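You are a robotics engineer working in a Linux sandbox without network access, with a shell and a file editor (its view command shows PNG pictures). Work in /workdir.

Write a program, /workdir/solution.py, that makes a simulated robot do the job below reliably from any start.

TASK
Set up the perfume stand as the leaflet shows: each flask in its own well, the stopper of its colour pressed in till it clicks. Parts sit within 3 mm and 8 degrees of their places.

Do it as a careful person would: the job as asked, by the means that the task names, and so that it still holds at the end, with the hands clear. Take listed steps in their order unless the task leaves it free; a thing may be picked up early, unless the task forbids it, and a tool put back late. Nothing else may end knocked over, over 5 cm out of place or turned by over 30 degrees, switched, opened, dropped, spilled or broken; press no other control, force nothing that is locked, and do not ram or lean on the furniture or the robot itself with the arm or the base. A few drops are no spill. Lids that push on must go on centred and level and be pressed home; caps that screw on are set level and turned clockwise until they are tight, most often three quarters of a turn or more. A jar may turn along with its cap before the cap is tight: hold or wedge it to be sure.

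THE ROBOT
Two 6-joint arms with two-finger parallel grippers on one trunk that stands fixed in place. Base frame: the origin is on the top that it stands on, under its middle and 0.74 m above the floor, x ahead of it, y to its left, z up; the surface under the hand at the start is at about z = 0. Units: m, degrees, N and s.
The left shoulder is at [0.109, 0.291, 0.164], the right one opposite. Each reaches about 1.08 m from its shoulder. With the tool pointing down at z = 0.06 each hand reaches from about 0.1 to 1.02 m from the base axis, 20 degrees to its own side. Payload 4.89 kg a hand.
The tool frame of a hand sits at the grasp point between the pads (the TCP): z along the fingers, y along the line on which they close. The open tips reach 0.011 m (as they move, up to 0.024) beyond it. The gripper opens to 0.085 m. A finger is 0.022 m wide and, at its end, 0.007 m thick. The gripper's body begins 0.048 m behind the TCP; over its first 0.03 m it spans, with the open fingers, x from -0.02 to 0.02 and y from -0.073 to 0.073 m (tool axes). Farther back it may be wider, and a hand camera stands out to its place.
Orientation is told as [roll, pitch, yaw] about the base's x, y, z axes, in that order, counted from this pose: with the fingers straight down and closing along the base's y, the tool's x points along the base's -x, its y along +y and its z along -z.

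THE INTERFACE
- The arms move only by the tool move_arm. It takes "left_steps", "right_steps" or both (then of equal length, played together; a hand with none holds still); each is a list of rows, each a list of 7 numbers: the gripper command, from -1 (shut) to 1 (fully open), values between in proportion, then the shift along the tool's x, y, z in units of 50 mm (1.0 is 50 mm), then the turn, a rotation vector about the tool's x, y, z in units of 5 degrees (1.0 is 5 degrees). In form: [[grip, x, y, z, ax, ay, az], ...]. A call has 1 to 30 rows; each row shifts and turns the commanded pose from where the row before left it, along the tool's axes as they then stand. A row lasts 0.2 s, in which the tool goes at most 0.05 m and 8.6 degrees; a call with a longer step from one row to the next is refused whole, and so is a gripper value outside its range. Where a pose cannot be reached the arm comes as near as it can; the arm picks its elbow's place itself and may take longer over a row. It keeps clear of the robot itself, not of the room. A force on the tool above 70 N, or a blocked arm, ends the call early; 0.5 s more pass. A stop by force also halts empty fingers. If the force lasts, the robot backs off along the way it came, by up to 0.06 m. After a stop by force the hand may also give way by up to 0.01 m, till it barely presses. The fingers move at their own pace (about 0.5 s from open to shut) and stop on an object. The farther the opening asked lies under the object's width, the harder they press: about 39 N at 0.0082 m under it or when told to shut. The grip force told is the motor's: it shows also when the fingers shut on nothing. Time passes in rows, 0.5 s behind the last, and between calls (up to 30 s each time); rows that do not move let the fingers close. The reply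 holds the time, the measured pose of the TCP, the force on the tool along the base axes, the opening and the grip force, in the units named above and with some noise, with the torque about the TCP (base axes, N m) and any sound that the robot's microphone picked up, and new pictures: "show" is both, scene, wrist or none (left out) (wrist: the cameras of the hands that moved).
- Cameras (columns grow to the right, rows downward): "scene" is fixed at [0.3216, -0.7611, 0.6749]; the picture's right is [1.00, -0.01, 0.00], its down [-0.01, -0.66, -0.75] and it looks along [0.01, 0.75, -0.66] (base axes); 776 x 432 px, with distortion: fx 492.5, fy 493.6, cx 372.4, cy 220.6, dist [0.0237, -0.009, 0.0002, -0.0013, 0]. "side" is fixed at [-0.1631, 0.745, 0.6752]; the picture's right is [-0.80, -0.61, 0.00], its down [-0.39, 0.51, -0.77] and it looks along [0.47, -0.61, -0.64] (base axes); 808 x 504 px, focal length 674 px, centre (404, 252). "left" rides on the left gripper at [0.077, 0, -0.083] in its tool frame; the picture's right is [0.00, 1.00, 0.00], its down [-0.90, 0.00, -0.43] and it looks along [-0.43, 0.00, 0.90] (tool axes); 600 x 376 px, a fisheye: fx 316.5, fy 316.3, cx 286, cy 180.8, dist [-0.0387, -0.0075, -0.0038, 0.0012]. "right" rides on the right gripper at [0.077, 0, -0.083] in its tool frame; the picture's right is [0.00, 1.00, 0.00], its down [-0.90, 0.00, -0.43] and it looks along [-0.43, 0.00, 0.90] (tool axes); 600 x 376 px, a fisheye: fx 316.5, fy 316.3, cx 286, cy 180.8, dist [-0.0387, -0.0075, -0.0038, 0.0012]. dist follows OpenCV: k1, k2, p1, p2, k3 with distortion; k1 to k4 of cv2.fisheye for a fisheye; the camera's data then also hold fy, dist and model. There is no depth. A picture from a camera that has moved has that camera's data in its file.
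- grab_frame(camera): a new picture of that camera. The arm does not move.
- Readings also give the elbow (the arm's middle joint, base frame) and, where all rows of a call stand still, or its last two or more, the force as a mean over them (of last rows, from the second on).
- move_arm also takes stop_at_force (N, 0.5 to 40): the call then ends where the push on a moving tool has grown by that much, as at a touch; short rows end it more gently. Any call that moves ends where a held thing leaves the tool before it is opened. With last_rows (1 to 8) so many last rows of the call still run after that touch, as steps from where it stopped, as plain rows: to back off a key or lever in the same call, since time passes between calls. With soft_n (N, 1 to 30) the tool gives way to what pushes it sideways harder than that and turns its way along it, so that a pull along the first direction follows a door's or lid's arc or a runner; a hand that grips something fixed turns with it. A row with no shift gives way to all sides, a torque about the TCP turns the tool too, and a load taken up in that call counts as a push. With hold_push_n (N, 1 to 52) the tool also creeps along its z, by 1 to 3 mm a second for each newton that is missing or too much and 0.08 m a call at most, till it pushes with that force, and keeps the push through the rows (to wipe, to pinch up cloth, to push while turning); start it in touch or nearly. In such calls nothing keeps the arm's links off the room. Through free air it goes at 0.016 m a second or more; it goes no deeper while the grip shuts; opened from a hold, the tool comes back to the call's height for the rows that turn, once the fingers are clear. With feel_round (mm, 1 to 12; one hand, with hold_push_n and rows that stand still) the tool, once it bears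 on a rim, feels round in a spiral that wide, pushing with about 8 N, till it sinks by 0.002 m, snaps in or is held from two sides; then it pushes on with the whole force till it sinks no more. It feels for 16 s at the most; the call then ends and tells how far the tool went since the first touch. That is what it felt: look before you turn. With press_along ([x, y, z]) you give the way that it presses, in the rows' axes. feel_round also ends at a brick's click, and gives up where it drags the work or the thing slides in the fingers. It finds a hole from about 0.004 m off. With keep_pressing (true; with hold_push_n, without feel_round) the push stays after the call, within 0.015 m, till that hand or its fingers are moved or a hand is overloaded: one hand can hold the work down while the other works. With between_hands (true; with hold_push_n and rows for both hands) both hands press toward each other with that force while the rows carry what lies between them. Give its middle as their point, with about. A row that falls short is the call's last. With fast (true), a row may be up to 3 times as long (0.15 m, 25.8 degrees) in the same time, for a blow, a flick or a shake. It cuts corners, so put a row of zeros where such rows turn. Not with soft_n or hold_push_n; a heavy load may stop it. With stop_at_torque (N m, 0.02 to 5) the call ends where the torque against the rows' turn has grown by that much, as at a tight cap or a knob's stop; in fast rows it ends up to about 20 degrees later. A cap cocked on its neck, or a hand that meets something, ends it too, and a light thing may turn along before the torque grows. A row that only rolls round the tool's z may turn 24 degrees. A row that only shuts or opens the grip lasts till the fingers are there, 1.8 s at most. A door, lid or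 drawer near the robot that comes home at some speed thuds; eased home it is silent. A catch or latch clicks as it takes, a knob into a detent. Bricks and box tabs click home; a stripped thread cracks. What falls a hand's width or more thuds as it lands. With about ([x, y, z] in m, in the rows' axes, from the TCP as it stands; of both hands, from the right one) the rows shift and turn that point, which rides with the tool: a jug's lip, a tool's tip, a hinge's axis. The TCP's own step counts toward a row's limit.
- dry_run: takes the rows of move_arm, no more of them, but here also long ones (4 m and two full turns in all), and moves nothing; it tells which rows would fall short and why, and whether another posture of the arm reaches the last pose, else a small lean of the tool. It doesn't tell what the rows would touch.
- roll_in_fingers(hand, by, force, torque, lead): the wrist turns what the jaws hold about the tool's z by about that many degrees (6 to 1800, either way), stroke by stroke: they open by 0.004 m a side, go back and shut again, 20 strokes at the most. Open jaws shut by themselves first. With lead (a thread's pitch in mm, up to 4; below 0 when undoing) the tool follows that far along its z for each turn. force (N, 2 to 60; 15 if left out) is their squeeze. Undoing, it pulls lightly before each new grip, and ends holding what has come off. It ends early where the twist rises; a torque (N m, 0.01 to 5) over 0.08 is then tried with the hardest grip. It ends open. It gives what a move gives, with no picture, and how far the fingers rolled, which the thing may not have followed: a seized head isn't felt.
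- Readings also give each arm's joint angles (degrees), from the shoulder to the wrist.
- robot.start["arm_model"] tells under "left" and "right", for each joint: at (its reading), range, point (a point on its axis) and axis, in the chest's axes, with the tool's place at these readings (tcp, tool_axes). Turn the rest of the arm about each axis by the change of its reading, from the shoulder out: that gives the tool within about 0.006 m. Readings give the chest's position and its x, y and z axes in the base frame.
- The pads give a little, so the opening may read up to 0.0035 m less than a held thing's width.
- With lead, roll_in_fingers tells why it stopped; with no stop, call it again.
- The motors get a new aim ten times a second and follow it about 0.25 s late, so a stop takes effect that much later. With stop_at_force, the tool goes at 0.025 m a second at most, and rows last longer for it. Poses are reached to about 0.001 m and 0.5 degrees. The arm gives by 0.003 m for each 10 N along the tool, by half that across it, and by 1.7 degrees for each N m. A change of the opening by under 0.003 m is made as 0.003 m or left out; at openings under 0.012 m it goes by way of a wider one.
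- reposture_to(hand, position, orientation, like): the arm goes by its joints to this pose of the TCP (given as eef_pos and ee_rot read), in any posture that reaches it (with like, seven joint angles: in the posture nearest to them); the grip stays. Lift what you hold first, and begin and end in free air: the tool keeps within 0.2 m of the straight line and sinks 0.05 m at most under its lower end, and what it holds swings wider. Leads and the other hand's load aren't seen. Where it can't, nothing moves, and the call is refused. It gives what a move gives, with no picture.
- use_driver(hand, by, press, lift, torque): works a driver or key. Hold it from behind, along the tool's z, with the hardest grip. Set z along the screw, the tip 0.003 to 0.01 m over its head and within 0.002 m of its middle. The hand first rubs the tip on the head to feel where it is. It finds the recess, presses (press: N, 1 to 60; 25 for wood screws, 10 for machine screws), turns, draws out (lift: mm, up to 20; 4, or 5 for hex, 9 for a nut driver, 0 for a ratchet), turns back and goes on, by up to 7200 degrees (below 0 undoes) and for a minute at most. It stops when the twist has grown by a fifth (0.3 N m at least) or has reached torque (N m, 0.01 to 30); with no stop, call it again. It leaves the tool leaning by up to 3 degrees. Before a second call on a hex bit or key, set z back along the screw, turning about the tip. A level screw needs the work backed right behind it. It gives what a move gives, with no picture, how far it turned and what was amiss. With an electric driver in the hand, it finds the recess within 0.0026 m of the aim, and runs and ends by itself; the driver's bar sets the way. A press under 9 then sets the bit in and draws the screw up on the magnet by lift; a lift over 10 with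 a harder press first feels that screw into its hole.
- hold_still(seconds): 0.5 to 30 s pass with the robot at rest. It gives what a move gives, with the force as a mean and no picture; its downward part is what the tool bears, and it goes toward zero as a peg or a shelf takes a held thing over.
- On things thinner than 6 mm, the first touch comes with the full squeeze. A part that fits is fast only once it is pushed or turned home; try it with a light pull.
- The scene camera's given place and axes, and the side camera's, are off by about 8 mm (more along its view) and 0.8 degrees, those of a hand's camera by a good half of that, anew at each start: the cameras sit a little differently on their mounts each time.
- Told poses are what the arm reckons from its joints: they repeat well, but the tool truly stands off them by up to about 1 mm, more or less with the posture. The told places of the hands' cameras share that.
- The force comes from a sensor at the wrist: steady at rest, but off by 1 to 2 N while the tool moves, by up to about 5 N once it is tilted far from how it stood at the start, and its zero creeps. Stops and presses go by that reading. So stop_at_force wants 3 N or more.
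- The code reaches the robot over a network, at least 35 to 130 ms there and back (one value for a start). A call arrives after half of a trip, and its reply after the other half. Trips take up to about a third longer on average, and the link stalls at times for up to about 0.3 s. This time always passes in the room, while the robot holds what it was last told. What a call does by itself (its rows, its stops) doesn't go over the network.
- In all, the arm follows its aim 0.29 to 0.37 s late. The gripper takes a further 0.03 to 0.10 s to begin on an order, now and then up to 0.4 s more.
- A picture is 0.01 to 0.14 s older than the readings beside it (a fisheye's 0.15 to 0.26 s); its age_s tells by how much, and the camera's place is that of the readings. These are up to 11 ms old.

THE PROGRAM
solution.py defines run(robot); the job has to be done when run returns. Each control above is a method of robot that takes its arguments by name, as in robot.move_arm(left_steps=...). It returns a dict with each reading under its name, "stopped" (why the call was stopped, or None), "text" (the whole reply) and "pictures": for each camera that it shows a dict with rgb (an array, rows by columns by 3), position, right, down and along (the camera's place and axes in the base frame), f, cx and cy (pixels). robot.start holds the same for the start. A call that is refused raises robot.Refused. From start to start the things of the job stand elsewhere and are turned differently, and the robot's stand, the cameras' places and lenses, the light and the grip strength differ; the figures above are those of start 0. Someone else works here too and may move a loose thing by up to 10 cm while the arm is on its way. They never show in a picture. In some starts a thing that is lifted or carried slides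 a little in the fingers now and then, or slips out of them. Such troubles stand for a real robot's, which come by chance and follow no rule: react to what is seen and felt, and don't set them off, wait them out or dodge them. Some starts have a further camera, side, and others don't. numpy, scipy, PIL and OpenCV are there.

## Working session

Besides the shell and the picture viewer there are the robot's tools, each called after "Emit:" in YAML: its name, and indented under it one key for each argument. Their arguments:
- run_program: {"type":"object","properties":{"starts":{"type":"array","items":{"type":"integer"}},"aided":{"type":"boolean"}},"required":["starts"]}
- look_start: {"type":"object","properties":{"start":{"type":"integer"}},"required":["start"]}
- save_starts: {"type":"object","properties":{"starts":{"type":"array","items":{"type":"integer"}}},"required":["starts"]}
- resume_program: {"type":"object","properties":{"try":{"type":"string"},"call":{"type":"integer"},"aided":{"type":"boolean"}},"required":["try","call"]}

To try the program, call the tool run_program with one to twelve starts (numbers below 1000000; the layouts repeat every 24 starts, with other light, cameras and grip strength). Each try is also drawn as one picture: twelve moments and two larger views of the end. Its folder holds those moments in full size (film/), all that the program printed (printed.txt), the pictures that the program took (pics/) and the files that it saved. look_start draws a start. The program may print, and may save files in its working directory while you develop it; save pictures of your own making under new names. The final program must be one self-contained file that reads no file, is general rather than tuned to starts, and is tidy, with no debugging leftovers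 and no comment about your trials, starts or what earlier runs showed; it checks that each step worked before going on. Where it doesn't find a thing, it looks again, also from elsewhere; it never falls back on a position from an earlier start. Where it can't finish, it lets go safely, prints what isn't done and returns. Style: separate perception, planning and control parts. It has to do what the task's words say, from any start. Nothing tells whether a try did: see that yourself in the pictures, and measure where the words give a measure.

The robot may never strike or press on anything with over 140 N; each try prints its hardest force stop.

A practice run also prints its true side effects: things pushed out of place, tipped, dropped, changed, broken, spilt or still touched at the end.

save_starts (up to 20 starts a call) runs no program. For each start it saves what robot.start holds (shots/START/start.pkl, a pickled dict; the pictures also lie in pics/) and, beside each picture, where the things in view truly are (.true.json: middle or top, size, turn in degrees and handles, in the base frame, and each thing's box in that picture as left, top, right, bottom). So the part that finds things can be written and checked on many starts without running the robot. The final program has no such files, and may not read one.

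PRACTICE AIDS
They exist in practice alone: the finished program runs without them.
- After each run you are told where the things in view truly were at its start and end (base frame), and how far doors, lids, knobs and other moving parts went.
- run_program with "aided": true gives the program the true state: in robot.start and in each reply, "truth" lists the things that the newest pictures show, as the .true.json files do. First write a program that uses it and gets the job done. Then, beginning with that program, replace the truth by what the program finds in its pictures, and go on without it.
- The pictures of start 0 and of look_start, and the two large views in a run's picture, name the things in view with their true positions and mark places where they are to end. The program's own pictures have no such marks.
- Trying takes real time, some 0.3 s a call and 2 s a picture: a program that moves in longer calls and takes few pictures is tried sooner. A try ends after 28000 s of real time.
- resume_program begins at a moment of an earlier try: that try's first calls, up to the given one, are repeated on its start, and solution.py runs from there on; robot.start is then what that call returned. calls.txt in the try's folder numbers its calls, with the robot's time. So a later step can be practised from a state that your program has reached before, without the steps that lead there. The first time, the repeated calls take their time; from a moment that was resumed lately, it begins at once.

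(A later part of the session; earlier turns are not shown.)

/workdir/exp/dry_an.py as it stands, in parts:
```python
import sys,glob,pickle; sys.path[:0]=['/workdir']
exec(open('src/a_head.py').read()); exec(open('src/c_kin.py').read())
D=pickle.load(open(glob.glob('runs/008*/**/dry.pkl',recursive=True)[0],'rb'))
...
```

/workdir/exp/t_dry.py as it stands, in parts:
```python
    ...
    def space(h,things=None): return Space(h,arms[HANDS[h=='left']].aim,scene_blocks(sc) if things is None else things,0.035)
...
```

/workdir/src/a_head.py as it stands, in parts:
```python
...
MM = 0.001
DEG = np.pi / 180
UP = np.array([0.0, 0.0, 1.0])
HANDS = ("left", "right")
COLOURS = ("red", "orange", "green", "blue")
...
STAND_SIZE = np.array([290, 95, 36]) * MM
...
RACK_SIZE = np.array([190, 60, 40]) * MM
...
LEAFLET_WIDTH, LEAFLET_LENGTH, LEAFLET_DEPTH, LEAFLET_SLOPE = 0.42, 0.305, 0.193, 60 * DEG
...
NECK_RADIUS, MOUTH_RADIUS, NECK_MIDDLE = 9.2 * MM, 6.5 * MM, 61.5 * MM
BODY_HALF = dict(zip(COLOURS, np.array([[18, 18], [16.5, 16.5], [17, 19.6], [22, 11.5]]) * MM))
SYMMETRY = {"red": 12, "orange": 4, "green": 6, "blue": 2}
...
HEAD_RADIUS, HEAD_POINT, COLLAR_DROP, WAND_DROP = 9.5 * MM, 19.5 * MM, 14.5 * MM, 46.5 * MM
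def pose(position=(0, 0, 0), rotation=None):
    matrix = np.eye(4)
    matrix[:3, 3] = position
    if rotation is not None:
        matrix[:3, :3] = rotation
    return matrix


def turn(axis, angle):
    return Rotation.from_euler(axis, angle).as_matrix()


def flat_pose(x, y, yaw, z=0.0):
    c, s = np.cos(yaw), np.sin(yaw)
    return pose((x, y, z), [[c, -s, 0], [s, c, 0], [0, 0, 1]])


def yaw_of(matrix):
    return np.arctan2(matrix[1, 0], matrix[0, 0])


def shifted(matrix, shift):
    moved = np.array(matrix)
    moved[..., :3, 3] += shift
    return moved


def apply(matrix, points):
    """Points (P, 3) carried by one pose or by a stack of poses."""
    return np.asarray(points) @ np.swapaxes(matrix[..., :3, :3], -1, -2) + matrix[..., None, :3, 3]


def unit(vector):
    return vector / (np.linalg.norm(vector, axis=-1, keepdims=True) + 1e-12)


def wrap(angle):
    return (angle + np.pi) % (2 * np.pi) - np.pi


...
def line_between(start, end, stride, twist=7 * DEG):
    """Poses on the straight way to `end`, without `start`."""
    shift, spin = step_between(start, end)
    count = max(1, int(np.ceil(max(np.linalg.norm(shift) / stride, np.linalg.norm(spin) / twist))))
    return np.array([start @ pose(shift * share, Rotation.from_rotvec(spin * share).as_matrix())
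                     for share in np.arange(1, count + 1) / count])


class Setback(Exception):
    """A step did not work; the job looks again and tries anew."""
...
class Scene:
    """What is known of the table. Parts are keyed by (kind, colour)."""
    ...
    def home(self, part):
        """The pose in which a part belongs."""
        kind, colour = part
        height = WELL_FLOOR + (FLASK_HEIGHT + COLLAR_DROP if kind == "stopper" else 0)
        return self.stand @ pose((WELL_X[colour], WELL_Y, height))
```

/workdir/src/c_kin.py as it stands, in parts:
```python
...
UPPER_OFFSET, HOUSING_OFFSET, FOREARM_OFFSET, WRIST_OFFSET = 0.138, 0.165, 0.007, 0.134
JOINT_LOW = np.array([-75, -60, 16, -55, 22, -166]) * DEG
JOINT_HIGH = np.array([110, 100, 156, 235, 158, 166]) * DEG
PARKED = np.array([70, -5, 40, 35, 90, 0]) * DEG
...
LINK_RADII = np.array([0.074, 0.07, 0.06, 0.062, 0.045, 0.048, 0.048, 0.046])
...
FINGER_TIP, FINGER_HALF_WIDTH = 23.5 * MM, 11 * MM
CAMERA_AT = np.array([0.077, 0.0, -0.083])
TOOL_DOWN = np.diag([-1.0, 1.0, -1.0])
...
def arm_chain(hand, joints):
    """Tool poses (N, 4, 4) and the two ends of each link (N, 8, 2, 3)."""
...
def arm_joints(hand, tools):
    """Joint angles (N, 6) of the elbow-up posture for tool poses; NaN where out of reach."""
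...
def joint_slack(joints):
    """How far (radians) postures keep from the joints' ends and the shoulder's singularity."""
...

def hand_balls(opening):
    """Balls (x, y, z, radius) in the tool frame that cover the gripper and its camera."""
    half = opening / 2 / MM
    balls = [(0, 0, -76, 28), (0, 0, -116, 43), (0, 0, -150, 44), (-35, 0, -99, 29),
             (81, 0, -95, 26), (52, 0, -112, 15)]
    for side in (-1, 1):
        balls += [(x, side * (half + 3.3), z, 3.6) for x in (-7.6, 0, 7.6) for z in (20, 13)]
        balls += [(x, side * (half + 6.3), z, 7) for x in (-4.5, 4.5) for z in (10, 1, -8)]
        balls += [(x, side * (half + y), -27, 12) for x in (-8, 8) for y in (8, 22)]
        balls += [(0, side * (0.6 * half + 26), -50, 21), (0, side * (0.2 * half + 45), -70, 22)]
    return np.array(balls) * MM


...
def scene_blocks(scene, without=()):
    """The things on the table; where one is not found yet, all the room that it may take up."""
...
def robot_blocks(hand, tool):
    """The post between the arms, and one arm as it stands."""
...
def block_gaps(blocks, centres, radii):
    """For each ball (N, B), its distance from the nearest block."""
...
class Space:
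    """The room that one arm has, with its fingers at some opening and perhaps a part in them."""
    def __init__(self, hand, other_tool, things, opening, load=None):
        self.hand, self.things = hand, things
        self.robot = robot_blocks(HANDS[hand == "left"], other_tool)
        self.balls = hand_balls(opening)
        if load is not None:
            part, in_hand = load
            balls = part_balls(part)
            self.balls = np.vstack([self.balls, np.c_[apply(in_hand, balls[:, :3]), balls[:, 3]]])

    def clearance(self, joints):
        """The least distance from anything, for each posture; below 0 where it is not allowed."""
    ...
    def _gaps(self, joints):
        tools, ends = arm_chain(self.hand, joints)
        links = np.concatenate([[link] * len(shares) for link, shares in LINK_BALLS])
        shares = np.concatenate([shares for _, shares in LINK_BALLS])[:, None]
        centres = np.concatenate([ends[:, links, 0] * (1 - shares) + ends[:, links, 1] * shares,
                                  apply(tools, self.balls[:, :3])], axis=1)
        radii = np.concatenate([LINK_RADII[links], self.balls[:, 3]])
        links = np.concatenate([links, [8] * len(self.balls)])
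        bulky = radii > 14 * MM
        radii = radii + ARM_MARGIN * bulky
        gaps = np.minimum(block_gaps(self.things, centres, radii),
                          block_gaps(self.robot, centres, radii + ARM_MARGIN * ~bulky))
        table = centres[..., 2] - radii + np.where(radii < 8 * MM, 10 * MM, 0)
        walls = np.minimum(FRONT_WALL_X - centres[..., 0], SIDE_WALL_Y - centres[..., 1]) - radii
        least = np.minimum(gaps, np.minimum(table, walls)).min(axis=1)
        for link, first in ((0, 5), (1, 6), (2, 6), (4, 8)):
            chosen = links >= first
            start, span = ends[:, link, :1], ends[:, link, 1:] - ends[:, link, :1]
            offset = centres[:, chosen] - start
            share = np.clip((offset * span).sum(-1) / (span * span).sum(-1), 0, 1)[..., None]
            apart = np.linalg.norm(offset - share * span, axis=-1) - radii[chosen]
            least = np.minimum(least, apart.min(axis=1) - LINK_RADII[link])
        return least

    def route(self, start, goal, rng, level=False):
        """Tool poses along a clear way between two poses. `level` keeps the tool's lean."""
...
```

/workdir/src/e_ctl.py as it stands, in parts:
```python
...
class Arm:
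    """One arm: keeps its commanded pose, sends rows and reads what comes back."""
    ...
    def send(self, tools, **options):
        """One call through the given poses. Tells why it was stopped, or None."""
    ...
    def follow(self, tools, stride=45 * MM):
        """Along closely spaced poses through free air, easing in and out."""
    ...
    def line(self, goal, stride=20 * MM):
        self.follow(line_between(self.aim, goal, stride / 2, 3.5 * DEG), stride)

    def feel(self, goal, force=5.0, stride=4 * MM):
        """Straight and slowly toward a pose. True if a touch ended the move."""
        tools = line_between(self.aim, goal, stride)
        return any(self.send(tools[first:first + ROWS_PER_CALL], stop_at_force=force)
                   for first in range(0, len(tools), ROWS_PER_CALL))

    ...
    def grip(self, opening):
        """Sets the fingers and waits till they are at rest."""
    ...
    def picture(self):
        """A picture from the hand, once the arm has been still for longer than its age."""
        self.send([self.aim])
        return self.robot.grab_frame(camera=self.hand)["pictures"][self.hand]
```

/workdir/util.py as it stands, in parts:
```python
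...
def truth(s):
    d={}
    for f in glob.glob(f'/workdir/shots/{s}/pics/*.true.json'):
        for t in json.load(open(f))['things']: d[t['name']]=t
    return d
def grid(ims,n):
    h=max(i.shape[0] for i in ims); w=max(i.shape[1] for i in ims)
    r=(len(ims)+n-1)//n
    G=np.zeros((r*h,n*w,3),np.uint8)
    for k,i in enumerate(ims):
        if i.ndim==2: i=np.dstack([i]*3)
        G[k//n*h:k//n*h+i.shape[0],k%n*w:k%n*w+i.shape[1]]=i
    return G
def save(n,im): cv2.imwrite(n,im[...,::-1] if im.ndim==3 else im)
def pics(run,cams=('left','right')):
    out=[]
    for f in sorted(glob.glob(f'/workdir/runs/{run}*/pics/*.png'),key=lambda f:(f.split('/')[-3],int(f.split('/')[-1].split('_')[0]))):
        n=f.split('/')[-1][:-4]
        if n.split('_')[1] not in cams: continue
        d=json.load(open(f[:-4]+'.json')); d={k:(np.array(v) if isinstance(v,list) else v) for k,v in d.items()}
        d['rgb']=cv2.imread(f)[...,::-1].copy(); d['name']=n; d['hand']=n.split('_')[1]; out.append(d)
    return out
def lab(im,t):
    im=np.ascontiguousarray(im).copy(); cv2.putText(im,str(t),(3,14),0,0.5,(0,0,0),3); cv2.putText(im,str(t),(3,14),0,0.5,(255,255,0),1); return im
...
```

```bash
cd /workdir && python - <<'E'
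s=open('src/c_kin.py').read()
s=s.replace('''JOINT_LOW = np.array([-75, -60, 16, -55, 22, -166]) * DEG
JOINT_HIGH = np.array([110, 100, 156, 235, 158, 166]) * DEG''','''JOINT_LOW = np.array([-75, -48, 16, -55, 28, -166]) * DEG
JOINT_HIGH = np.array([110, 100, 156, 235, 152, 166]) * DEG''')
s=s.replace("apart.min(axis=1) - LINK_RADII[link])","apart.min(axis=1) - LINK_RADII[link] - 5 * MM)")
s=s.replace('''def hand_balls(opening):
    """Balls (x, y, z, radius) in the tool frame that cover the gripper and its camera."""
    half = opening / 2 / MM
''','''def finger_tip(opening):
    """How far the fingertips stand beyond the TCP; they draw back as they open."""
    return min(FINGER_TIP, np.sqrt(0.057**2 - (opening / 2 - 0.0063) ** 2) - 0.033)


def hand_balls(opening):
    """Balls (x, y, z, radius) in the tool frame that cover the gripper and its camera."""
    half, tip = opening / 2 / MM, finger_tip(opening) / MM
''')
s=s.replace('''        balls += [(x, side * (half + 3.3), z, 3.6) for x in (-7.6, 0, 7.6) for z in (20, 13)]
        balls += [(x, side * (half + 6.3), z, 7) for x in (-4.5, 4.5) for z in (10, 1, -8)]
''','''        balls += [(x, side * (half + 3.3), tip - z, 3.6) for x in (-7.6, 0, 7.6) for z in (3.5, 10)]
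        balls += [(x, side * (half + 6.3), tip - z, 7) for x in (-4.5, 4.5) for z in (14, 23, 32)]
''')
open('src/c_kin.py','w').write(s)
E
cat > src/d_plan.py <<'E'
@dataclass
class Grasp:
    tool: np.ndarray
    in_hand: np.ndarray  # the part's pose in the tool frame
    width: float
    opening: float
    cost: float


@dataclass
class Transfer:
    """Which hand takes a part, how, and to which pose of the part."""
    hand: str
    grasp: Grasp
    goal: np.ndarray
    cost: float


LIFT = {"flask": 35 * MM, "stopper": 45 * MM}


def parked_tool(hand):
    return arm_chain(hand, PARKED)[0][0]


def free_space(scene, hand, opening, without=(), load=None):
    """An arm's room while the other one is parked."""
    return Space(hand, parked_tool(other_hand(hand)), scene_blocks(scene, without), opening, load)


def awkwardness(space, tools, rises=(0,)):
    """A cost for each tool pose and the way straight up from it; infinite where it is blocked."""
    joints = arm_joints(space.hand, [shifted(tools, UP * rise) for rise in rises])
    gaps = space.clearance(joints).reshape(len(rises), -1).min(axis=0)
    slack = joint_slack(joints).reshape(len(rises), -1).min(axis=0)
    cost = 4 * np.exp(-np.abs(gaps) / (6 * MM)) + np.exp(-np.abs(slack) / (8 * DEG))
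    return np.where(gaps > 0.5 * MM, cost, np.inf)


def side_grasp(point, closing, approach, overreach):
    """The tool pose whose pads cover `point` and end `overreach` below it."""
    axes = np.stack([np.cross(closing, approach), closing, approach], axis=1)
    across, along = unit(-axes[2, [0, 2]])
    inset = min(FINGER_HALF_WIDTH, overreach / 2 / max(abs(across), 1e-6))
    on_pad = (np.sign(across) * (FINGER_HALF_WIDTH - inset), 0,
              FINGER_TIP - (overreach - inset * abs(across)) / along)
    return pose(point - axes @ on_pad, axes)


def grasps(part, at):
    """Ways to take a flask by its neck, or a stopper by its head or by its two ends."""
    flask = part[0] == "flask"
    axis = at[:3, 2]
    point = at[:3, 3] + axis * NECK_MIDDLE * flask
    width = 2 * (NECK_RADIUS if flask else HEAD_RADIUS)
    overreach = min(9 * MM, point[2] - 2 * MM)
    found = []

    def add(tool, width, play, cost):
        found.append(Grasp(tool, np.linalg.inv(tool) @ at, width, width + play, cost))

    if axis[2] > 0.8:
        flanks = [at[:3, :3] @ turn("z", spin)[0] for spin in np.arange(0, 360, 15) * DEG]
        tilts = [(0, 1, 0.0), (20, 1, 3.0), (20, -1, 3.0), (35, 1, 3.5), (35, -1, 3.5)]
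    else:
        flanks = [unit(axis * axis[2] - UP)]
        tilts = [(tilt, side, abs(tilt - 45) / 25 + (side < 0))
                 for tilt in (24, 31, 38, 45, 52, 59, 66, 78, 90, 105, 120, 135) for side in (1, -1)]
    for flank, (tilt, side, cost) in itertools.product(flanks, tilts):
        approach = np.sin(tilt * DEG) * flank - np.cos(tilt * DEG) * axis
        if approach[2] < -0.3:
            tool = side_grasp(point, side * np.cross(axis, flank), approach, overreach)
            add(tool, width, 15 * MM if flask else 12 * MM, cost)
            if len(flanks) == 1:
                add(tool, width, 6 * MM, cost + 1.0)
    if not flask and abs(axis[2]) < 0.1:
        length = HEAD_POINT + WAND_DROP
        middle = point + axis * (HEAD_POINT - length / 2) + UP * (finger_tip(length) - FINGER_TIP)
        for side, aside in itertools.product((1, -1), (-5 * MM, 0, 5 * MM)):
            tool = side_grasp(middle, side * axis, flanks[0], 6 * MM) @ pose((aside, 0, 0))
            add(tool, length, 8 * MM, 5.0)
    return found


def home_poses(scene, part):
    """All the poses of a part that count as its place."""
    count = SYMMETRY[part[1]] if part[0] == "flask" else 24
    return np.array([scene.home(part) @ flat_pose(0, 0, 2 * np.pi * k / count)
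                     for k in range(count)])


def clear_grasps(scene, hand, part, at):
    """The grasps that a hand can make, with their whole cost, cheapest first."""
    candidates, clear = grasps(part, at), []
    for opening in sorted({grasp.opening for grasp in candidates}):
        alike = [grasp for grasp in candidates if grasp.opening == opening]
        costs = awkwardness(free_space(scene, hand, opening, [part]),
                            [grasp.tool for grasp in alike], np.linspace(0, LIFT[part[0]], 4))
        clear += [(cost + grasp.cost, grasp) for cost, grasp in zip(costs, alike) if cost < np.inf]
    return sorted(clear, key=lambda entry: entry[0])


def plan_transfer(scene, part, at, goals, bias):
    """The cheapest way to carry a part to one of the goals, or None.

    `bias(hand, tools)` adds the job's own preferences for tool poses.
    """
    best = None
    for hand in HANDS:
        for cost, grasp in clear_grasps(scene, hand, part, at):
            cost += bias(hand, grasp.tool[None])[0]
            if best is not None and cost >= best.cost:
                continue
            places = goals @ np.linalg.inv(grasp.in_hand)
            empty = free_space(scene, hand, grasp.opening, [part, ("flask", part[1])])
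            travel = np.abs(arm_joints(hand, places) - arm_joints(hand, grasp.tool)).sum(axis=1)
            costs = (cost + awkwardness(empty, places, (0, LIFT[part[0]]))
                     + 0.1 * np.nan_to_num(travel) + bias(hand, places))
            index = np.argmin(costs)
            if costs[index] < (np.inf if best is None else best.cost):
                best = Transfer(hand, grasp, goals[index], costs[index])
    return best


def free_spots(scene, part, near):
    """Roomy places on the table, the roomier and nearer first."""
    spots = np.array([(x, y, 0.02) for x in np.arange(0.2, 0.5, 0.03)
                      for y in np.arange(-0.48, 0.45, 0.03)])
    blocks = scene_blocks(scene, [part])
    for hand in HANDS:
        blocks += robot_blocks(hand, parked_tool(hand))
    room = block_gaps(blocks, spots, 0.0)
    worth = np.minimum(room, 0.11) - 0.1 * np.linalg.norm(spots - near, axis=1)
    return [spots[index, :2] for index in np.argsort(-worth) if room[index] > 0.05]


def resting_poses(part, at, spot):
    """Poses of a part at rest on the table at a spot, upright or lying as it is at `at`."""
    rest = on_table(part, at)
    rest[:2, 3] = 0
    return np.array([flat_pose(*spot, yaw) @ rest for yaw in np.arange(0, 360, 30) * DEG])


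def plan_move(scene, part, bias):
    """Straight to the part's place if that goes well, else to a spot from where it does.

    Gives the transfer and whether it ends at the part's place.
    """
    at, homes = scene.parts[part], home_poses(scene, part)
    direct = plan_transfer(scene, part, at, homes, bias)
    if direct is not None and direct.cost < 6:
        return direct, True
    for spot in free_spots(scene, part, at[:3, 3])[:24:4]:
        stops = resting_poses(part, at, spot)
        onward = [plan_transfer(scene, part, stop, homes, bias) for stop in stops]
        costs = np.array([np.inf if plan is None else plan.cost for plan in onward])
        good = costs < min(costs.min() + 0.7, 5.0)
        detour = plan_transfer(scene, part, at, stops[good], bias) if good.any() else None
        if detour is not None:
            if direct is None or detour.cost < direct.cost - 1:
                return detour, False
            break
    if direct is None:
        raise Setback(f"no hand can take the {name_of(part)}")
    return direct, True


def plan_looks(space, near, target, distance, lean=0.0, yaw=None):
    """Tool poses, best first, from which the hand's camera sees a point from above.

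    `lean` is the wanted slant of the line of sight and `yaw` the wanted turn of the hand.
    """
    sight = turn("y", 15 * DEG)
    tools, costs = [], []
    for slant, spin, stretch in itertools.product((0, 15, 30, 45), range(0, 360, 30), (1, 1.3, 1.7)):
        for bearing in range(0, 360, 45 if slant else 360):
            axes = (turn("zyz", np.array([spin - bearing, slant, bearing]) * DEG)) @ TOOL_DOWN
            camera = target - stretch * distance * axes[:, 2]
            tools.append(pose(camera - axes @ sight @ CAMERA_AT, axes @ sight))
            costs.append(abs(slant * DEG - lean) / (8 * DEG) + 5 * (stretch - 1)
                         + (0 if yaw is None else 3 * abs(wrap(spin * DEG - yaw))))
    travel = np.abs(arm_joints(space.hand, tools) - arm_joints(space.hand, near)).sum(axis=1)
    costs = costs + 3 * awkwardness(space, tools) + 0.25 * np.nan_to_num(travel)
    return [tools[index] for index in np.argsort(costs)[:5] if costs[index] < np.inf]


E
cat >> src/a_head.py <<'E'

def other_hand(hand):
    return HANDS[hand == "left"]


def name_of(part):
    return f"{part[1]} {part[0]}"


def on_table(part, at):
    """The nearest pose in which a part rests on the table."""
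    kind, colour = part
    x, y = at[:2, 3]
    if kind == "flask" and at[2, 2] > 0.7:
        return flat_pose(x, y, yaw_of(at))
    lying = flat_pose(x, y, np.arctan2(at[1, 2], at[0, 2])) @ pose(rotation=turn("y", 90 * DEG))
    if kind == "stopper":
        return shifted(lying, UP * HEAD_RADIUS) @ flat_pose(0, 0, yaw_of(lying.T @ at))
    faces = 6 if colour == "green" else 4
    face = round(yaw_of(lying.T @ at) / (2 * np.pi) * faces)
    height = BODY_HALF[colour][face % 2 if faces == 4 else 0]
    return shifted(lying, UP * height) @ flat_pose(0, 0, 2 * np.pi * face / faces)


E
sed -i 's/robot_blocks(HANDS\[hand == "left"\], other_tool)/robot_blocks(other_hand(hand), other_tool)/' src/c_kin.py
cat > exp/tr.py <<'E'
PARTS=[(k,c) for k in('flask','stopper') for c in COLOURS]
def true_pose(t):
    n=t['name']; x,y,z=t['centre']; a=t['yaw']*DEG
    if n=='leaflet': return flat_pose(x,y,a)@pose((0,-LEAFLET_DEPTH/2,0))
    if n.endswith('flask'): return flat_pose(x,y,a,z)@pose(rotation=turn('y',t['tilt']*DEG))@pose((0,0,-0.035))
    if n.endswith('stopper'): return flat_pose(x,y,a+np.pi,0.0095 if z<0.011 else z)@pose(rotation=turn('y',t['tilt']*DEG))@pose((0,0,0.0135))
    return flat_pose(x,y,a)
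def true_scene(T):
    sc=Scene()
    for n,t in T.items():
        if n=='sandstone stand': sc.stand=true_pose(t)
        elif n=='stopper rack': sc.rack=true_pose(t)
        elif n=='leaflet': sc.leaflet=true_pose(t)
        elif 'pot' in n: sc.pots.append(t['centre'][:2])
        elif n.split()[0] in COLOURS: sc.parts[tuple(n.split()[::-1])]=true_pose(t)
    return sc
E
cat > exp/feas.py <<'E'
import sys,time; sys.path[:0]=['/workdir']
from util import *
for f in('src/a_head.py','src/c_kin.py','src/d_plan.py','exp/tr.py'): exec(open(f).read())
for s in map(int,sys.argv[1:]):
    sc=true_scene(truth(s)); out=[]; t0=time.time()
    for p in PARTS:
        if p not in sc.parts: out.append('--'); continue
        try:
            tr,fin=plan_move(sc,p,lambda h,T:np.zeros(len(T)))
            n=tr.grasp.in_hand[:3,2]
            out.append(f"{tr.hand[0]}{'' if fin else '*'}{np.degrees(np.arctan2(-n[0],-n[2])):.0f}/{tr.grasp.opening*1000:.0f}:{tr.cost:.1f}")
        except Setback as e: out.append('FAIL')
        sc.parts[p]=sc.home(p)
    print(s,' '.join(o.ljust(13) for o in out),round(time.time()-t0,1),flush=True)
E
export OMP_NUM_THREADS=1 OPENBLAS_NUM_THREADS=1; python exp/feas.py $(seq 0 11) > /tmp/a & python exp/feas.py $(seq 12 23) >/tmp/b; wait; cat /tmp/a /tmp/b
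```

```text
0 r-0/33:0.2    r-0/33:0.2    r20/33:3.5    r-0/33:0.1    r45/31:2.3    r66/31:3.6    l*105/31:4.3  l52/31:1.5    1.2
1 r-0/33:0.1    r-0/33:0.2    r-0/33:0.1    r-0/33:0.3    l*105/31:5.6  l*78/31:3.0   l59/31:1.8    r*105/25:7.1  2.8
2 r-0/33:0.3    r-0/33:1.1    r-0/33:0.1    r-0/33:0.3    r45/31:0.8    r45/31:0.9    r45/31:1.2    r-90/31:4.5   0.7
3 r-0/33:1.1    r-0/33:0.1    r-0/33:0.2    r-0/33:0.1    r45/31:1.3    l-66/31:4.9   r45/31:0.9    FAIL          3.9
4 r-0/33:0.2    r-0/33:0.5    l-0/33:0.4    r-0/33:0.1    r45/31:1.0    r66/31:4.1    r45/31:0.8    r45/31:1.0    0.6
5 r-0/33:0.1    r-0/33:0.2    l-0/33:0.3    r-0/33:0.2    l59/31:1.7    l*-90/74:5.9  l66/31:2.4    r*105/31:3.6  1.8
6 r-0/33:0.5    r-0/33:0.2    r-0/33:0.2    r-0/33:0.2    r59/31:2.1    FAIL          r59/31:1.7    r45/31:1.2    4.3
7 r-0/33:0.4    r-0/33:0.5    l-0/33:0.9    r-0/33:0.3    l59/31:1.6    r45/31:1.3    l*90/74:6.0   l-90/31:4.0   1.3
8 r-0/33:0.2    r-0/33:0.1    l-0/33:1.2    r-0/33:0.5    l52/31:1.5    FAIL          FAIL          r-90/31:4.1   7.7
9 r-0/33:0.1    r-0/33:0.2    l-0/33:0.1    r-0/33:0.4    l66/31:2.1    r45/31:1.0    r52/31:1.9    r66/31:3.6    0.8
10 r-0/33:0.1    r-0/33:0.3    l-0/33:0.2    l-0/33:0.1    l59/31:1.6    l*90/31:3.4   l-78/31:3.9   r*105/31:6.7  2.0
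11 r-0/33:0.1    r-0/33:1.1    r-0/33:0.2    r-0/33:0.4    FAIL          l59/31:2.0    l52/31:1.7    l59/31:1.8    4.5
12 r-0/33:0.2    r-0/33:0.4    r-0/33:0.2    r20/33:3.5    l59/31:2.6    FAIL          l-90/31:4.6   l59/31:2.1    3.8
13 r-0/33:0.1    l-0/33:0.1    r-0/33:0.2    r-0/33:0.4    r45/31:0.8    r45/31:1.0    r45/31:1.0    l*90/31:3.0   1.3
14 r-0/33:0.2    r-0/33:0.3    l-0/33:0.2    l-0/33:0.2    r45/31:0.9    r52/31:1.3    r45/31:2.0    l59/31:1.5    0.8
15 r-0/33:0.1    r-0/33:0.2    r-0/33:0.1    r-0/33:0.4    l66/31:4.8    r45/25:5.0    r59/31:2.1    FAIL          4.3
16 l-0/33:0.2    l-0/33:0.2    l-0/33:0.4    l-0/33:0.2    r45/31:1.8    l*78/31:6.9   r78/31:4.2    r45/31:1.0    2.4
17 l-0/33:0.5    r-0/33:0.2    r-0/33:0.2    r-0/33:0.1    l*105/25:6.6  l59/31:4.0    l59/31:1.7    l*105/31:4.1  1.8
18 r-0/33:0.2    r-0/33:0.1    l-0/33:0.2    r-0/33:0.3    l*105/31:4.0  l*90/31:3.1   l52/31:1.5    l59/31:1.7    1.8
19 r-0/33:0.2    r-0/33:0.1    r-0/33:0.2    l-20/33:3.5   r45/31:0.9    l-90/31:5.5   r52/31:1.2    r59/31:3.1    0.9
20 r-0/33:0.5    r-0/33:0.5    r-0/33:0.2    r-0/33:0.3    l*-105/31:5.4 r45/31:1.0    l66/31:4.9    r45/31:1.2    1.2
21 r-0/33:0.3    r-0/33:0.3    r-0/33:0.3    r-0/33:0.4    l*105/31:5.6  r78/31:5.1    l59/31:3.0    r45/31:1.0    1.4
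22 l-0/33:0.2    r-0/33:0.6    l-0/33:0.3    l-0/33:0.1    l*120/31:4.5  r*-90/74:6.6  l-78/31:3.4   r*-135/31:6.8 3.0
23 r-0/33:0.3    r-0/33:0.9    r-0/33:0.2    l-0/33:0.6    r52/31:3.1    l59/31:1.8    l59/31:2.1    l45/31:1.5    0.6
```

```bash
cd /workdir && cat > exp/plot.py <<'E'
import sys,time; sys.path[:0]=['/workdir']
from util import *
for f in('src/a_head.py','src/c_kin.py','src/d_plan.py','exp/tr.py'): exec(open(f).read())
COL=dict(red=(220,0,0),orange=(255,140,0),green=(0,160,0),blue=(0,0,255))
def draw(sc,k=800):
    im=np.full((int(.62*k),int(.85*k),3),255,np.uint8)
    P=lambda X:np.int32(np.round(np.stack([(0.27-np.asarray(X)[...,1])*k,(0.6-np.asarray(X)[...,0])*k],-1)*16))
    def box(T,h,c): cv2.polylines(im,[P(apply(T,[(i*h[0],j*h[1],0) for i,j in((1,1),(1,-1),(-1,-1),(-1,1))]))],True,c,1,16,4)
    if sc.stand is not None: box(sc.stand,STAND_SIZE/2,(200,100,80))
    if sc.rack is not None: box(sc.rack,RACK_SIZE/2,(0,0,0))
    box(sc.leaflet@pose((0,.0965,0)),(.21,.0965),(120,120,120))
    for y,r in((-.42,.075),(0,.045),(.42,.075)): cv2.circle(im,tuple(P([.06*(y!=0),y]).tolist()),int(r*k*16),(0,0,0),1,16,4)
    for p,T in sc.parts.items():
        if p[0]=='flask': box(sc.home(p),BODY_HALF[p[1]],COL[p[1]])
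        else: cv2.fillPoly(im,[P(apply(T,[(0,s*r*MM,z*MM) for s in(1,-1) for z,r in[(19.5,0),(7.5,9.5),(-7.5,9.5),(-14,7.5),(-14,4.6),(-24,4.6),(-28,1.6),(-46.5,1.6)][::s]]))],COL[p[1]],16,4)
    return im
if __name__=='__main__': save('v/a.png',grid([lab(draw(true_scene(truth(int(s)))),s) for s in sys.argv[1:]],3))
E
python exp/plot.py 3 6 8 11 12 15 22 5 7
```

```text
(no output)
```

View /workdir/v/a.png

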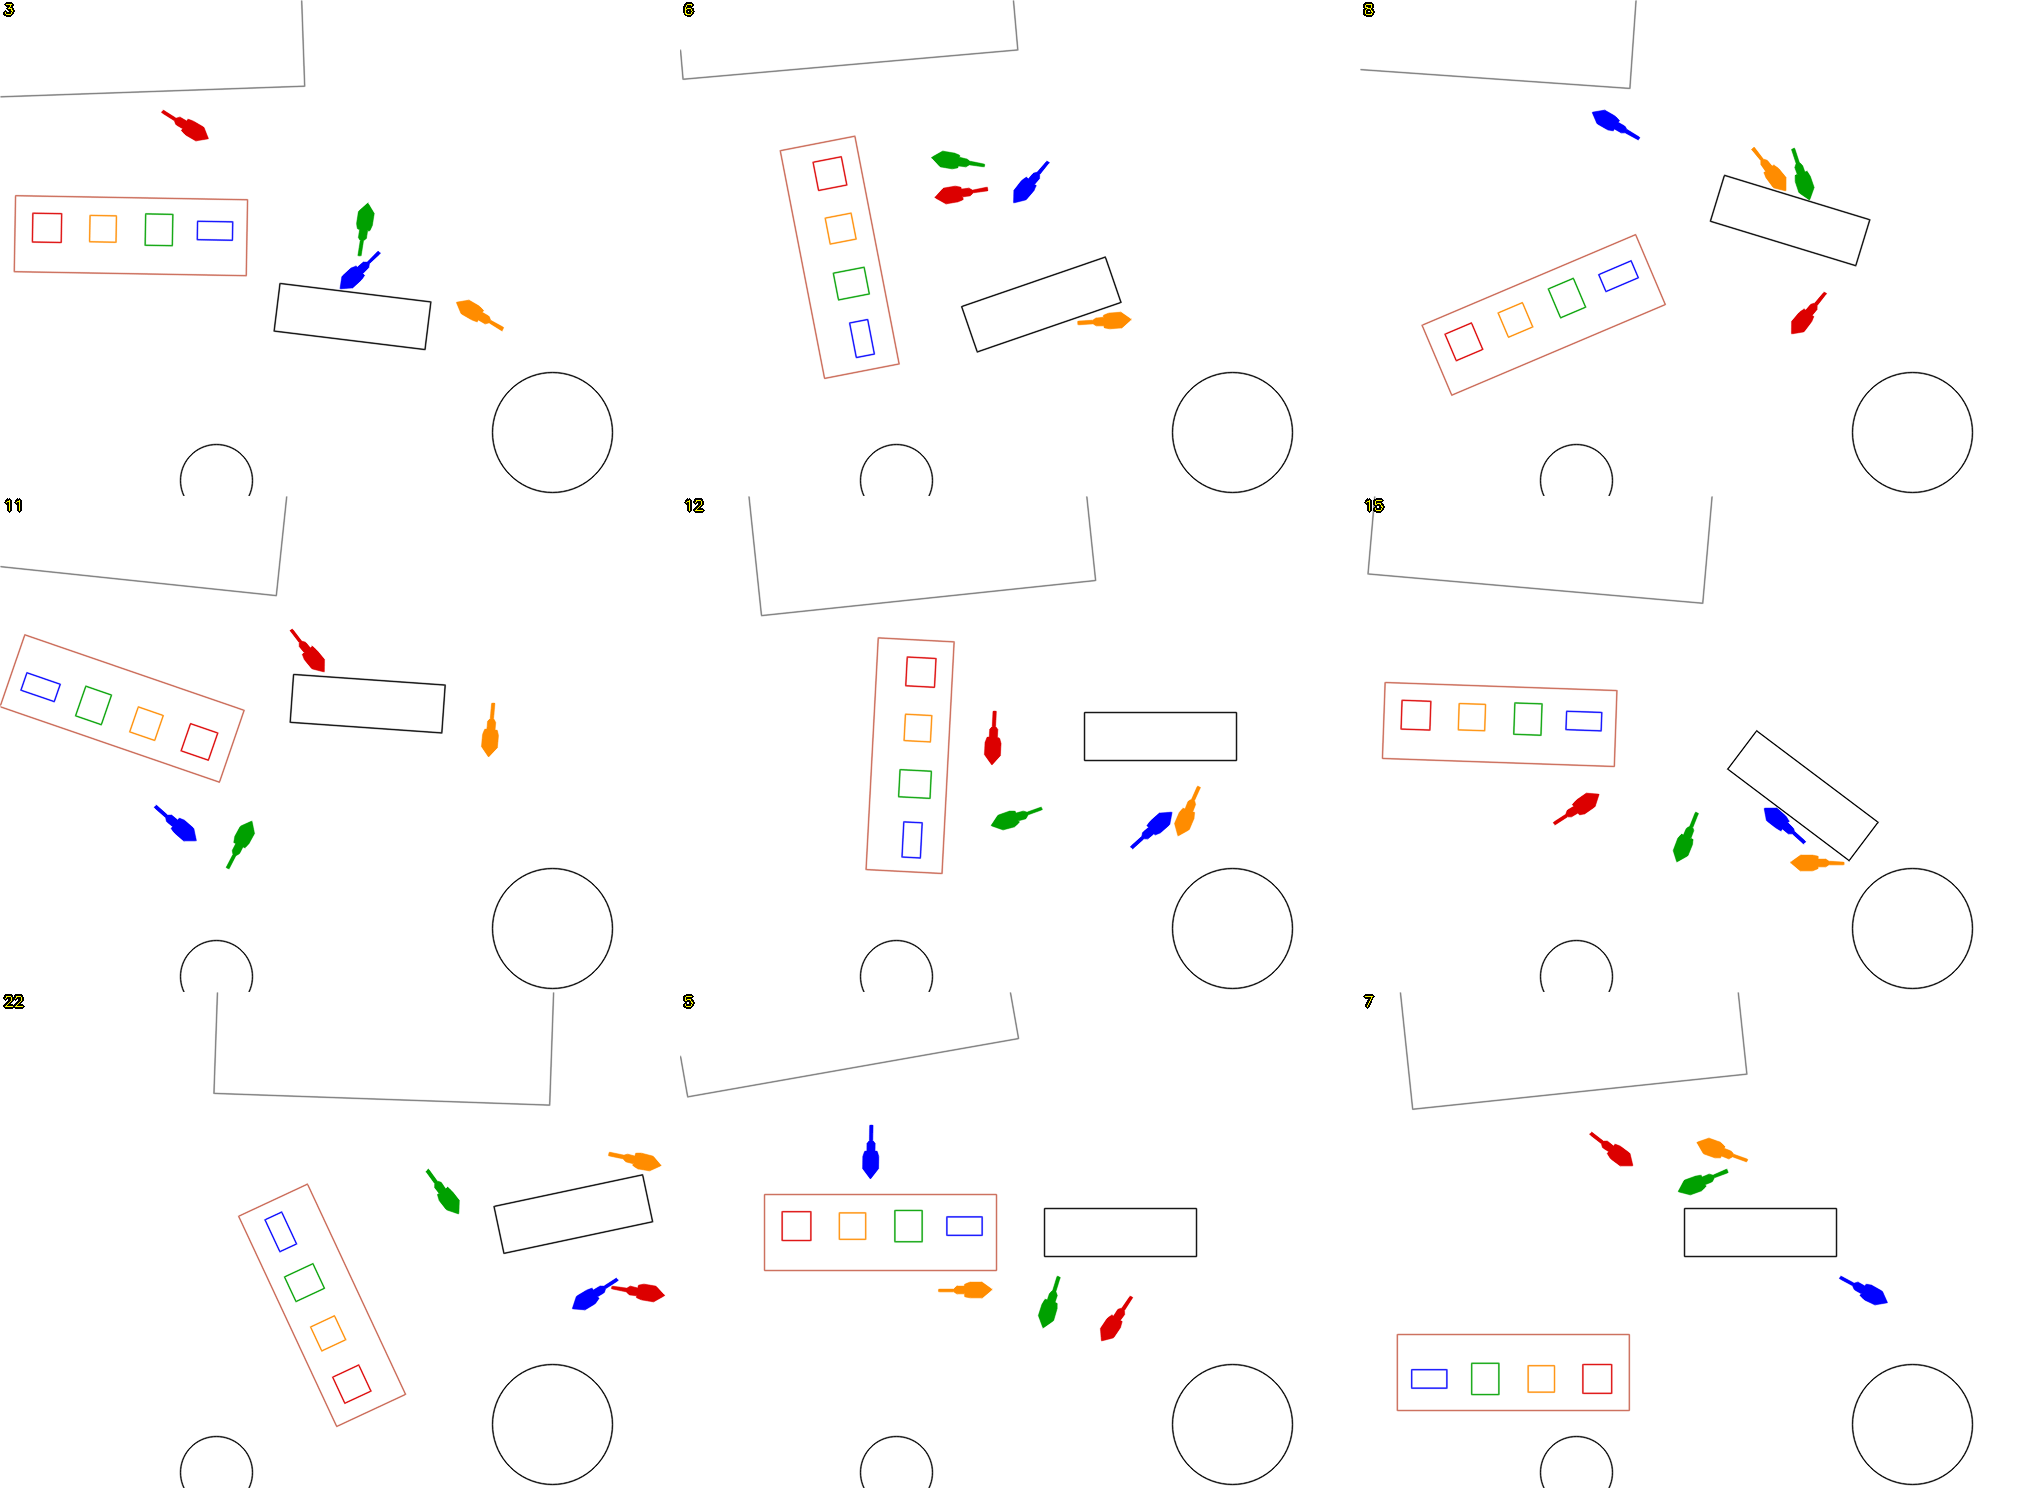

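```bash
cd /workdir && cat > exp/t_fing.py <<'E'
def run(robot):
    rng=np.random.default_rng(0)
    arms={h:Arm(robot,h) for h in HANDS}
    T={t['name']:t for t in robot.start['truth']}; sc=true_scene(T)
    def upd(c='right'):
        for cam in (c,'scene'):
            r=robot.grab_frame(camera=cam); T.update({t['name']:t for t in r['truth']})
    for a in arms.values(): a.line(shifted(a.aim,UP*(0.38-a.aim[2,3])),0.04)
    def space(h): return Space(h,arms[other_hand(h)].aim,scene_blocks(sc),0.035)
    for h,a in arms.items():
        a.grip(0.035); a.follow(space(h).route(a.aim,parked_tool(h),rng))
    a=arms['right']; a.grip(0.02)
    go=lambda g:a.follow(space('right').route(a.aim,g,rng))
    print(T['stopper rack'])
    for yaw,tipz,d in((90,.034,.014),(90,.025,.016),(90,.015,.016),(90,.008,.016),(90,.002,.016),(0,.006,.006),(0,.002,.006)):
        x,y,_=T['stopper rack']['centre']; R=turn('z',yaw*DEG)@TOOL_DOWN
        sg=1 if tipz in(.034,.015,.002) else -1
        if sg<0: sg=1
        go(pose((x+.09,y,.11),R)); a.line(pose((x+.09,y,tipz+FINGER_TIP),R)); a.send(line_between(a.aim,pose((x+.03+d,y,tipz+FINGER_TIP),R),.003))
        px=a.tool[0,3]; f=a.force; a.line(shifted(a.aim,(.04,0,0))); a.line(shifted(a.aim,UP*.1)); upd()
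        print(yaw,tipz,'stand-off',round((px-T['stopper rack']['centre'][0]-.03)*1000,1),'half',a.width*500,f,T['stopper rack']['yaw'])
    for s,op,ln in((-.027,.02,0),(-.043,.015,0),(-.0135,.075,1)):
        at=true_pose(T['blue stopper']) if s==-.027 else at
        n=at[:3,2]; p=at[:3,3]+n*s
        g=side_grasp(p-UP*ln*(FINGER_TIP-finger_tip(.066)),n if ln else np.cross(n,UP),-UP,.006)
        go(shifted(g,UP*.06)); a.grip(op); print('down',a.feel(g)); a.grip([.001,.06][ln]); print('w',a.width,a.reply['right_gripper_force'],a.force)
        a.picture(); a.line(shifted(g,UP*.05)); a.line(shifted(g,(0,-.05,.05))); upd(); print(T['blue stopper'],a.width)
        a.line(shifted(g,UP*.05)); a.feel(g); a.grip(op); a.line(shifted(g,UP*.06)); upd(); print(T['blue stopper'])
E
cat src/a_head.py src/c_kin.py src/d_plan.py src/e_ctl.py exp/tr.py exp/t_fing.py > solution.py; python - <<'E'
import sys; sys.path[:0]=['/workdir']
from util import *
for s in (2,9,23):
  print({k:(v['centre'],v['yaw']) for k,v in truth(s).items() if 'flask' not in k})
E
```

```text
{'sandstone stand': ([0.322, -0.002, 0.018], -69.0), 'red stopper': ([0.248, -0.208, 0.01], -75.0), 'orange stopper': ([0.349, -0.482, 0.01], -144.0), 'green stopper': ([0.38, -0.348, 0.01], -106.0), 'blue stopper': ([0.39, -0.259, 0.01], 70.0), 'leaflet': ([0.595, 0.051, 0.133], -83.0), 'clay pot': ([0.64, -0.55, 0.046], -90.0), 'stopper rack': ([0.3, -0.33, 0.02], -90.0)}
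{'sandstone stand': ([0.31, -0.104, 0.018], -86.0), 'red stopper': ([0.401, -0.253, 0.01], -172.0), 'orange stopper': ([0.433, -0.179, 0.01], -104.0), 'green stopper': ([0.192, -0.203, 0.01], -39.0), 'blue stopper': ([0.184, -0.101, 0.01], 173.0), 'leaflet': ([0.613, -0.102, 0.133], -97.0), 'clay pot': ([0.64, -0.65, 0.046], -90.0), 'stopper rack': ([0.3, -0.43, 0.02], -90.0)}
{'sandstone stand': ([0.293, -0.018, 0.018], -77.0), 'red stopper': ([0.417, -0.325, 0.01], 147.0), 'orange stopper': ([0.215, -0.223, 0.01], 23.0), 'green stopper': ([0.482, -0.33, 0.01], -1.0), 'blue stopper': ([0.306, -0.207, 0.01], 8.0), 'leaflet': ([0.535, 0.005, 0.133], -99.0), 'stopper rack': ([0.369, -0.365, 0.02], -79.0), 'clay pot': ([0.66, 0.49, 0.046], -90.0)}
```

```bash
cd /workdir && sed -i "s/blue stopper/red stopper/g; s/np.cross(n,UP),-UP/-np.cross(n,UP),-UP/" exp/t_fing.py && cat src/a_head.py src/c_kin.py src/d_plan.py src/e_ctl.py exp/tr.py exp/t_fing.py > solution.py
```

```text
(no output)
```

Emit:
run_program:
  starts: [9]
  aided: true

```text
start 9: the program crashed; ended at 86 s after 46 calls; force stops 0; side effects: none; picture: runs/009_start9/film.png
truly, at the start (base frame, m): sandstone stand middle [0.31, -0.104, 0.018], turned -86.0 degrees; red flask middle [0.13, 0.092, 0.035], turned -44.0 degrees; orange flask middle [0.256, 0.086, 0.035], turned -11.0 degrees; green flask middle [0.435, -0.007, 0.035], turned -40.0 degrees; blue flask middle [0.168, 0.223, 0.035], turned -34.0 degrees; red stopper middle [0.401, -0.253, 0.01], turned -172.0 degrees; orange stopper middle [0.433, -0.179, 0.01], turned -104.0 degrees; green stopper middle [0.192, -0.203, 0.01], turned -39.0 degrees; blue stopper middle [0.184, -0.101, 0.01], turned 173.0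 degrees; leaflet middle [0.613, -0.102, 0.133], turned -97.0 degrees; clay pot middle [0.66, 0.39, 0.046], turned -90.0 degrees; stopper rack middle [0.3, -0.43, 0.02], turned -90.0 degrees; clay pot middle [0.64, -0.65, 0.046], turned -90.0 degrees
truly, at the end (base frame, m): sandstone stand middle [0.31, -0.104, 0.018], turned -86.0 degrees; red flask middle [0.13, 0.092, 0.035], turned -44.0 degrees; orange flask middle [0.256, 0.086, 0.035], turned -11.0 degrees; green flask middle [0.435, -0.007, 0.035], turned -40.0 degrees; blue flask middle [0.168, 0.223, 0.035], turned -34.0 degrees; red stopper middle [0.401, -0.253, 0.01], turned -172.0 degrees; orange stopper middle [0.433, -0.179, 0.01], turned -104.0 degrees; green stopper middle [0.192, -0.203, 0.01], turned -39.0 degrees; blue stopper middle [0.184, -0.101, 0.01], turned 173.0 degrees; stopper rack middle [0.265, -0.43, 0.02], turned -90.0 degrees; clay pot middle [0.64, -0.65, 0.046], turned -90.0 degrees; leaflet middle [0.613, -0.102, 0.133], turned -97.0 degrees
{'name': 'stopper rack', 'centre': [0.3, -0.43, 0.02], 'size': [0.19, 0.06, 0.04], 'yaw': -90.0, 'tilt': 0, 'foot_top_z': [0.0, 0.04]}
90 0.034 stand-off 16.3 half 10.200000000000001 [2.5 0.5 3. ] -90.0
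90 0.025 stand-off 23.5 half 10.200000000000001 [ 1.4 -0.8  0.1] -89.0
90 0.015 stand-off 24.0 half 10.200000000000001 [ 2.4 -0.3  0. ] -90.0
90 0.008 stand-off 24.6 half 10.200000000000001 [ 1.7 -0.1  0.5] -90.0
90 0.002 stand-off 25.0 half 10.200000000000001 [ 1.8 -0.1  0.7] -90.0
Traceback (most recent call last):
  File "solution.py", line 754, in run
    px=a.tool[0,3]; f=a.force; a.line(shifted(a.aim,(.04,0,0))); a.line(shifted(a.aim,UP*.1)); upd()
                               ~~~~~~^^^^^^^^^^^^^^^^^^^^^^^^^^
  File "solution.py", line 688, in line
    self.follow(line_between(self.aim, goal, stride / 2, 3.5 * DEG), stride)
    ~~~~~~~~~~~^^^^^^^^^^^^^^^^^^^^^^^^^^^^^^^^^^^^^^^^^^^^^^^^^^^^^^^^^^^^^
  File "solution.py", line 685, in follow
    raise Setback(f"the {self.hand} arm fell short")
<run_path>.Setback: the right arm fell short
```

```bash
cd /workdir && sed -i "s/in((90,.034,.014).*(0,.006,.006),(0,.002,.006))/in((0,.006,.008),(0,.002,.008),(0,.0005,.008))/" exp/t_fing.py && cat src/a_head.py src/c_kin.py src/d_plan.py src/e_ctl.py exp/tr.py exp/t_fing.py > solution.py
```

```text
(no output)
```

Emit:
run_program:
  starts: [9]
  aided: true

```text
start 9: the program ran to its end; ended at 118 s after 77 calls; force stops 1, the hardest at 70 N; side effects: none; picture: runs/010_start9/film.png
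truly, at the start (base frame, m): sandstone stand middle [0.31, -0.104, 0.018], turned -86.0 degrees; red flask middle [0.13, 0.092, 0.035], turned -44.0 degrees; orange flask middle [0.256, 0.086, 0.035], turned -11.0 degrees; green flask middle [0.435, -0.007, 0.035], turned -40.0 degrees; blue flask middle [0.168, 0.223, 0.035], turned -34.0 degrees; red stopper middle [0.401, -0.253, 0.01], turned -172.0 degrees; orange stopper middle [0.433, -0.179, 0.01], turned -104.0 degrees; green stopper middle [0.192, -0.203, 0.01], turned -39.0 degrees; blue stopper middle [0.184, -0.101, 0.01], turned 173.0 degrees; leaflet middle [0.613, -0.102, 0.133], turned -97.0 degrees; clay pot middle [0.66, 0.39, 0.046], turned -90.0 degrees; stopper rack middle [0.3, -0.43, 0.02], turned -90.0 degrees; clay pot middle [0.64, -0.65, 0.046], turned -90.0 degrees
truly, at the end (base frame, m): sandstone stand middle [0.309, -0.097, 0.018], turned -86.0 degrees; red flask middle [0.13, 0.092, 0.035], turned -44.0 degrees; orange flask middle [0.256, 0.086, 0.035], turned -11.0 degrees; green flask middle [0.435, -0.007, 0.035], turned -40.0 degrees; blue flask middle [0.168, 0.223, 0.035], turned -34.0 degrees; red stopper middle [0.331, -0.271, 0.009], turned -101.0 degrees; orange stopper middle [0.433, -0.179, 0.01], turned -104.0 degrees; green stopper middle [0.192, -0.203, 0.01], turned -39.0 degrees; blue stopper middle [0.184, -0.101, 0.01], turned 173.0 degrees; stopper rack middle [0.29, -0.43, 0.02], turned -90.0 degrees; leaflet middle [0.613, -0.102, 0.133], turned -97.0 degrees
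{'name': 'stopper rack', 'centre': [0.3, -0.43, 0.02], 'size': [0.19, 0.06, 0.04], 'yaw': -90.0, 'tilt': 0, 'foot_top_z': [0.0, 0.04]}
0 0.006 stand-off 10.7 half 10.200000000000001 [ 1.8 -0.4  0. ] -90.0
0 0.002 stand-off 10.8 half 10.200000000000001 [2.2 0.  0.3] -90.0
0 0.0005 stand-off 11.4 half 10.200000000000001 [2.4 0.5 2.7] -90.0
down False
w 0.0096 38.2 [ 0.5 -0.1  0.3]
{'name': 'red stopper', 'centre': [0.401, -0.302, 0.06], 'size': [0.019, 0.019, 0.066], 'yaw': 177.0, 'tilt': 90, 'foot_top_z': [0.05, 0.07]} 0.0096
{'name': 'red stopper', 'centre': [0.401, -0.248, 0.01], 'size': [0.019, 0.019, 0.066], 'yaw': 98.0, 'tilt': 90, 'foot_top_z': [-0.003, 0.022]}
down True
w 0.0 31.1 [ 0.4  0.2 -0.3]
{'name': 'red stopper', 'centre': [0.332, -0.276, 0.01], 'size': [0.019, 0.019, 0.066], 'yaw': -77.0, 'tilt': 90, 'foot_top_z': [-0.004, 0.023]} 0.0
{'name': 'red stopper', 'centre': [0.331, -0.271, 0.009], 'size': [0.019, 0.019, 0.066], 'yaw': -101.0, 'tilt': 90, 'foot_top_z': [-0.004, 0.023]}
down False
w 0.0603 0.2 [ 0.3 -0.2  0.9]
{'name': 'red stopper', 'centre': [0.331, -0.271, 0.009], 'size': [0.019, 0.019, 0.066], 'yaw': -101.0, 'tilt': 90, 'foot_top_z': [-0.004, 0.023]} 0.0603
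{'name': 'red stopper', 'centre': [0.331, -0.271, 0.009], 'size': [0.019, 0.019, 0.066], 'yaw': -101.0, 'tilt': 90, 'foot_top_z': [-0.004, 0.023]}
```

```bash
cd /workdir && sed -n 30,62p runs/010_start9/calls.txt | cut -c1-260; python - <<'E'
import sys; sys.path[:0]=['/workdir']
from util import *
P=pics('010',('right',)); save('v/a.png',grid([lab(p['rgb'],p['name']) for p in P[4:10]],3))
E
```

```text
30 58.0 s move_arm
31 61.7 s move_arm
32 62.9 s move_arm
33 63.9 s move_arm
34 64.8 s move_arm
35 65.0 s grab_frame
36 66.6 s move_arm
37 68.2 s move_arm
38 68.3 s grab_frame
39 68.4 s grab_frame
40 70.0 s move_arm
41 73.3 s move_arm
42 74.5 s move_arm
43 76.3 s move_arm
44 76.4 s grab_frame
45 76.5 s grab_frame
46 78.1 s move_arm
47 79.2 s move_arm
48 81.7 s move_arm
49 82.9 s move_arm
50 83.9 s move_arm
51 84.0 s grab_frame
52 85.2 s move_arm
53 86.7 s move_arm
54 86.8 s grab_frame
55 87.0 s grab_frame
56 88.6 s move_arm
57 92.2 s move_arm
58 93.3 s move_arm
59 94.9 s move_arm
60 95.0 s grab_frame
61 95.2 s grab_frame
62 99.0 s move_arm
```

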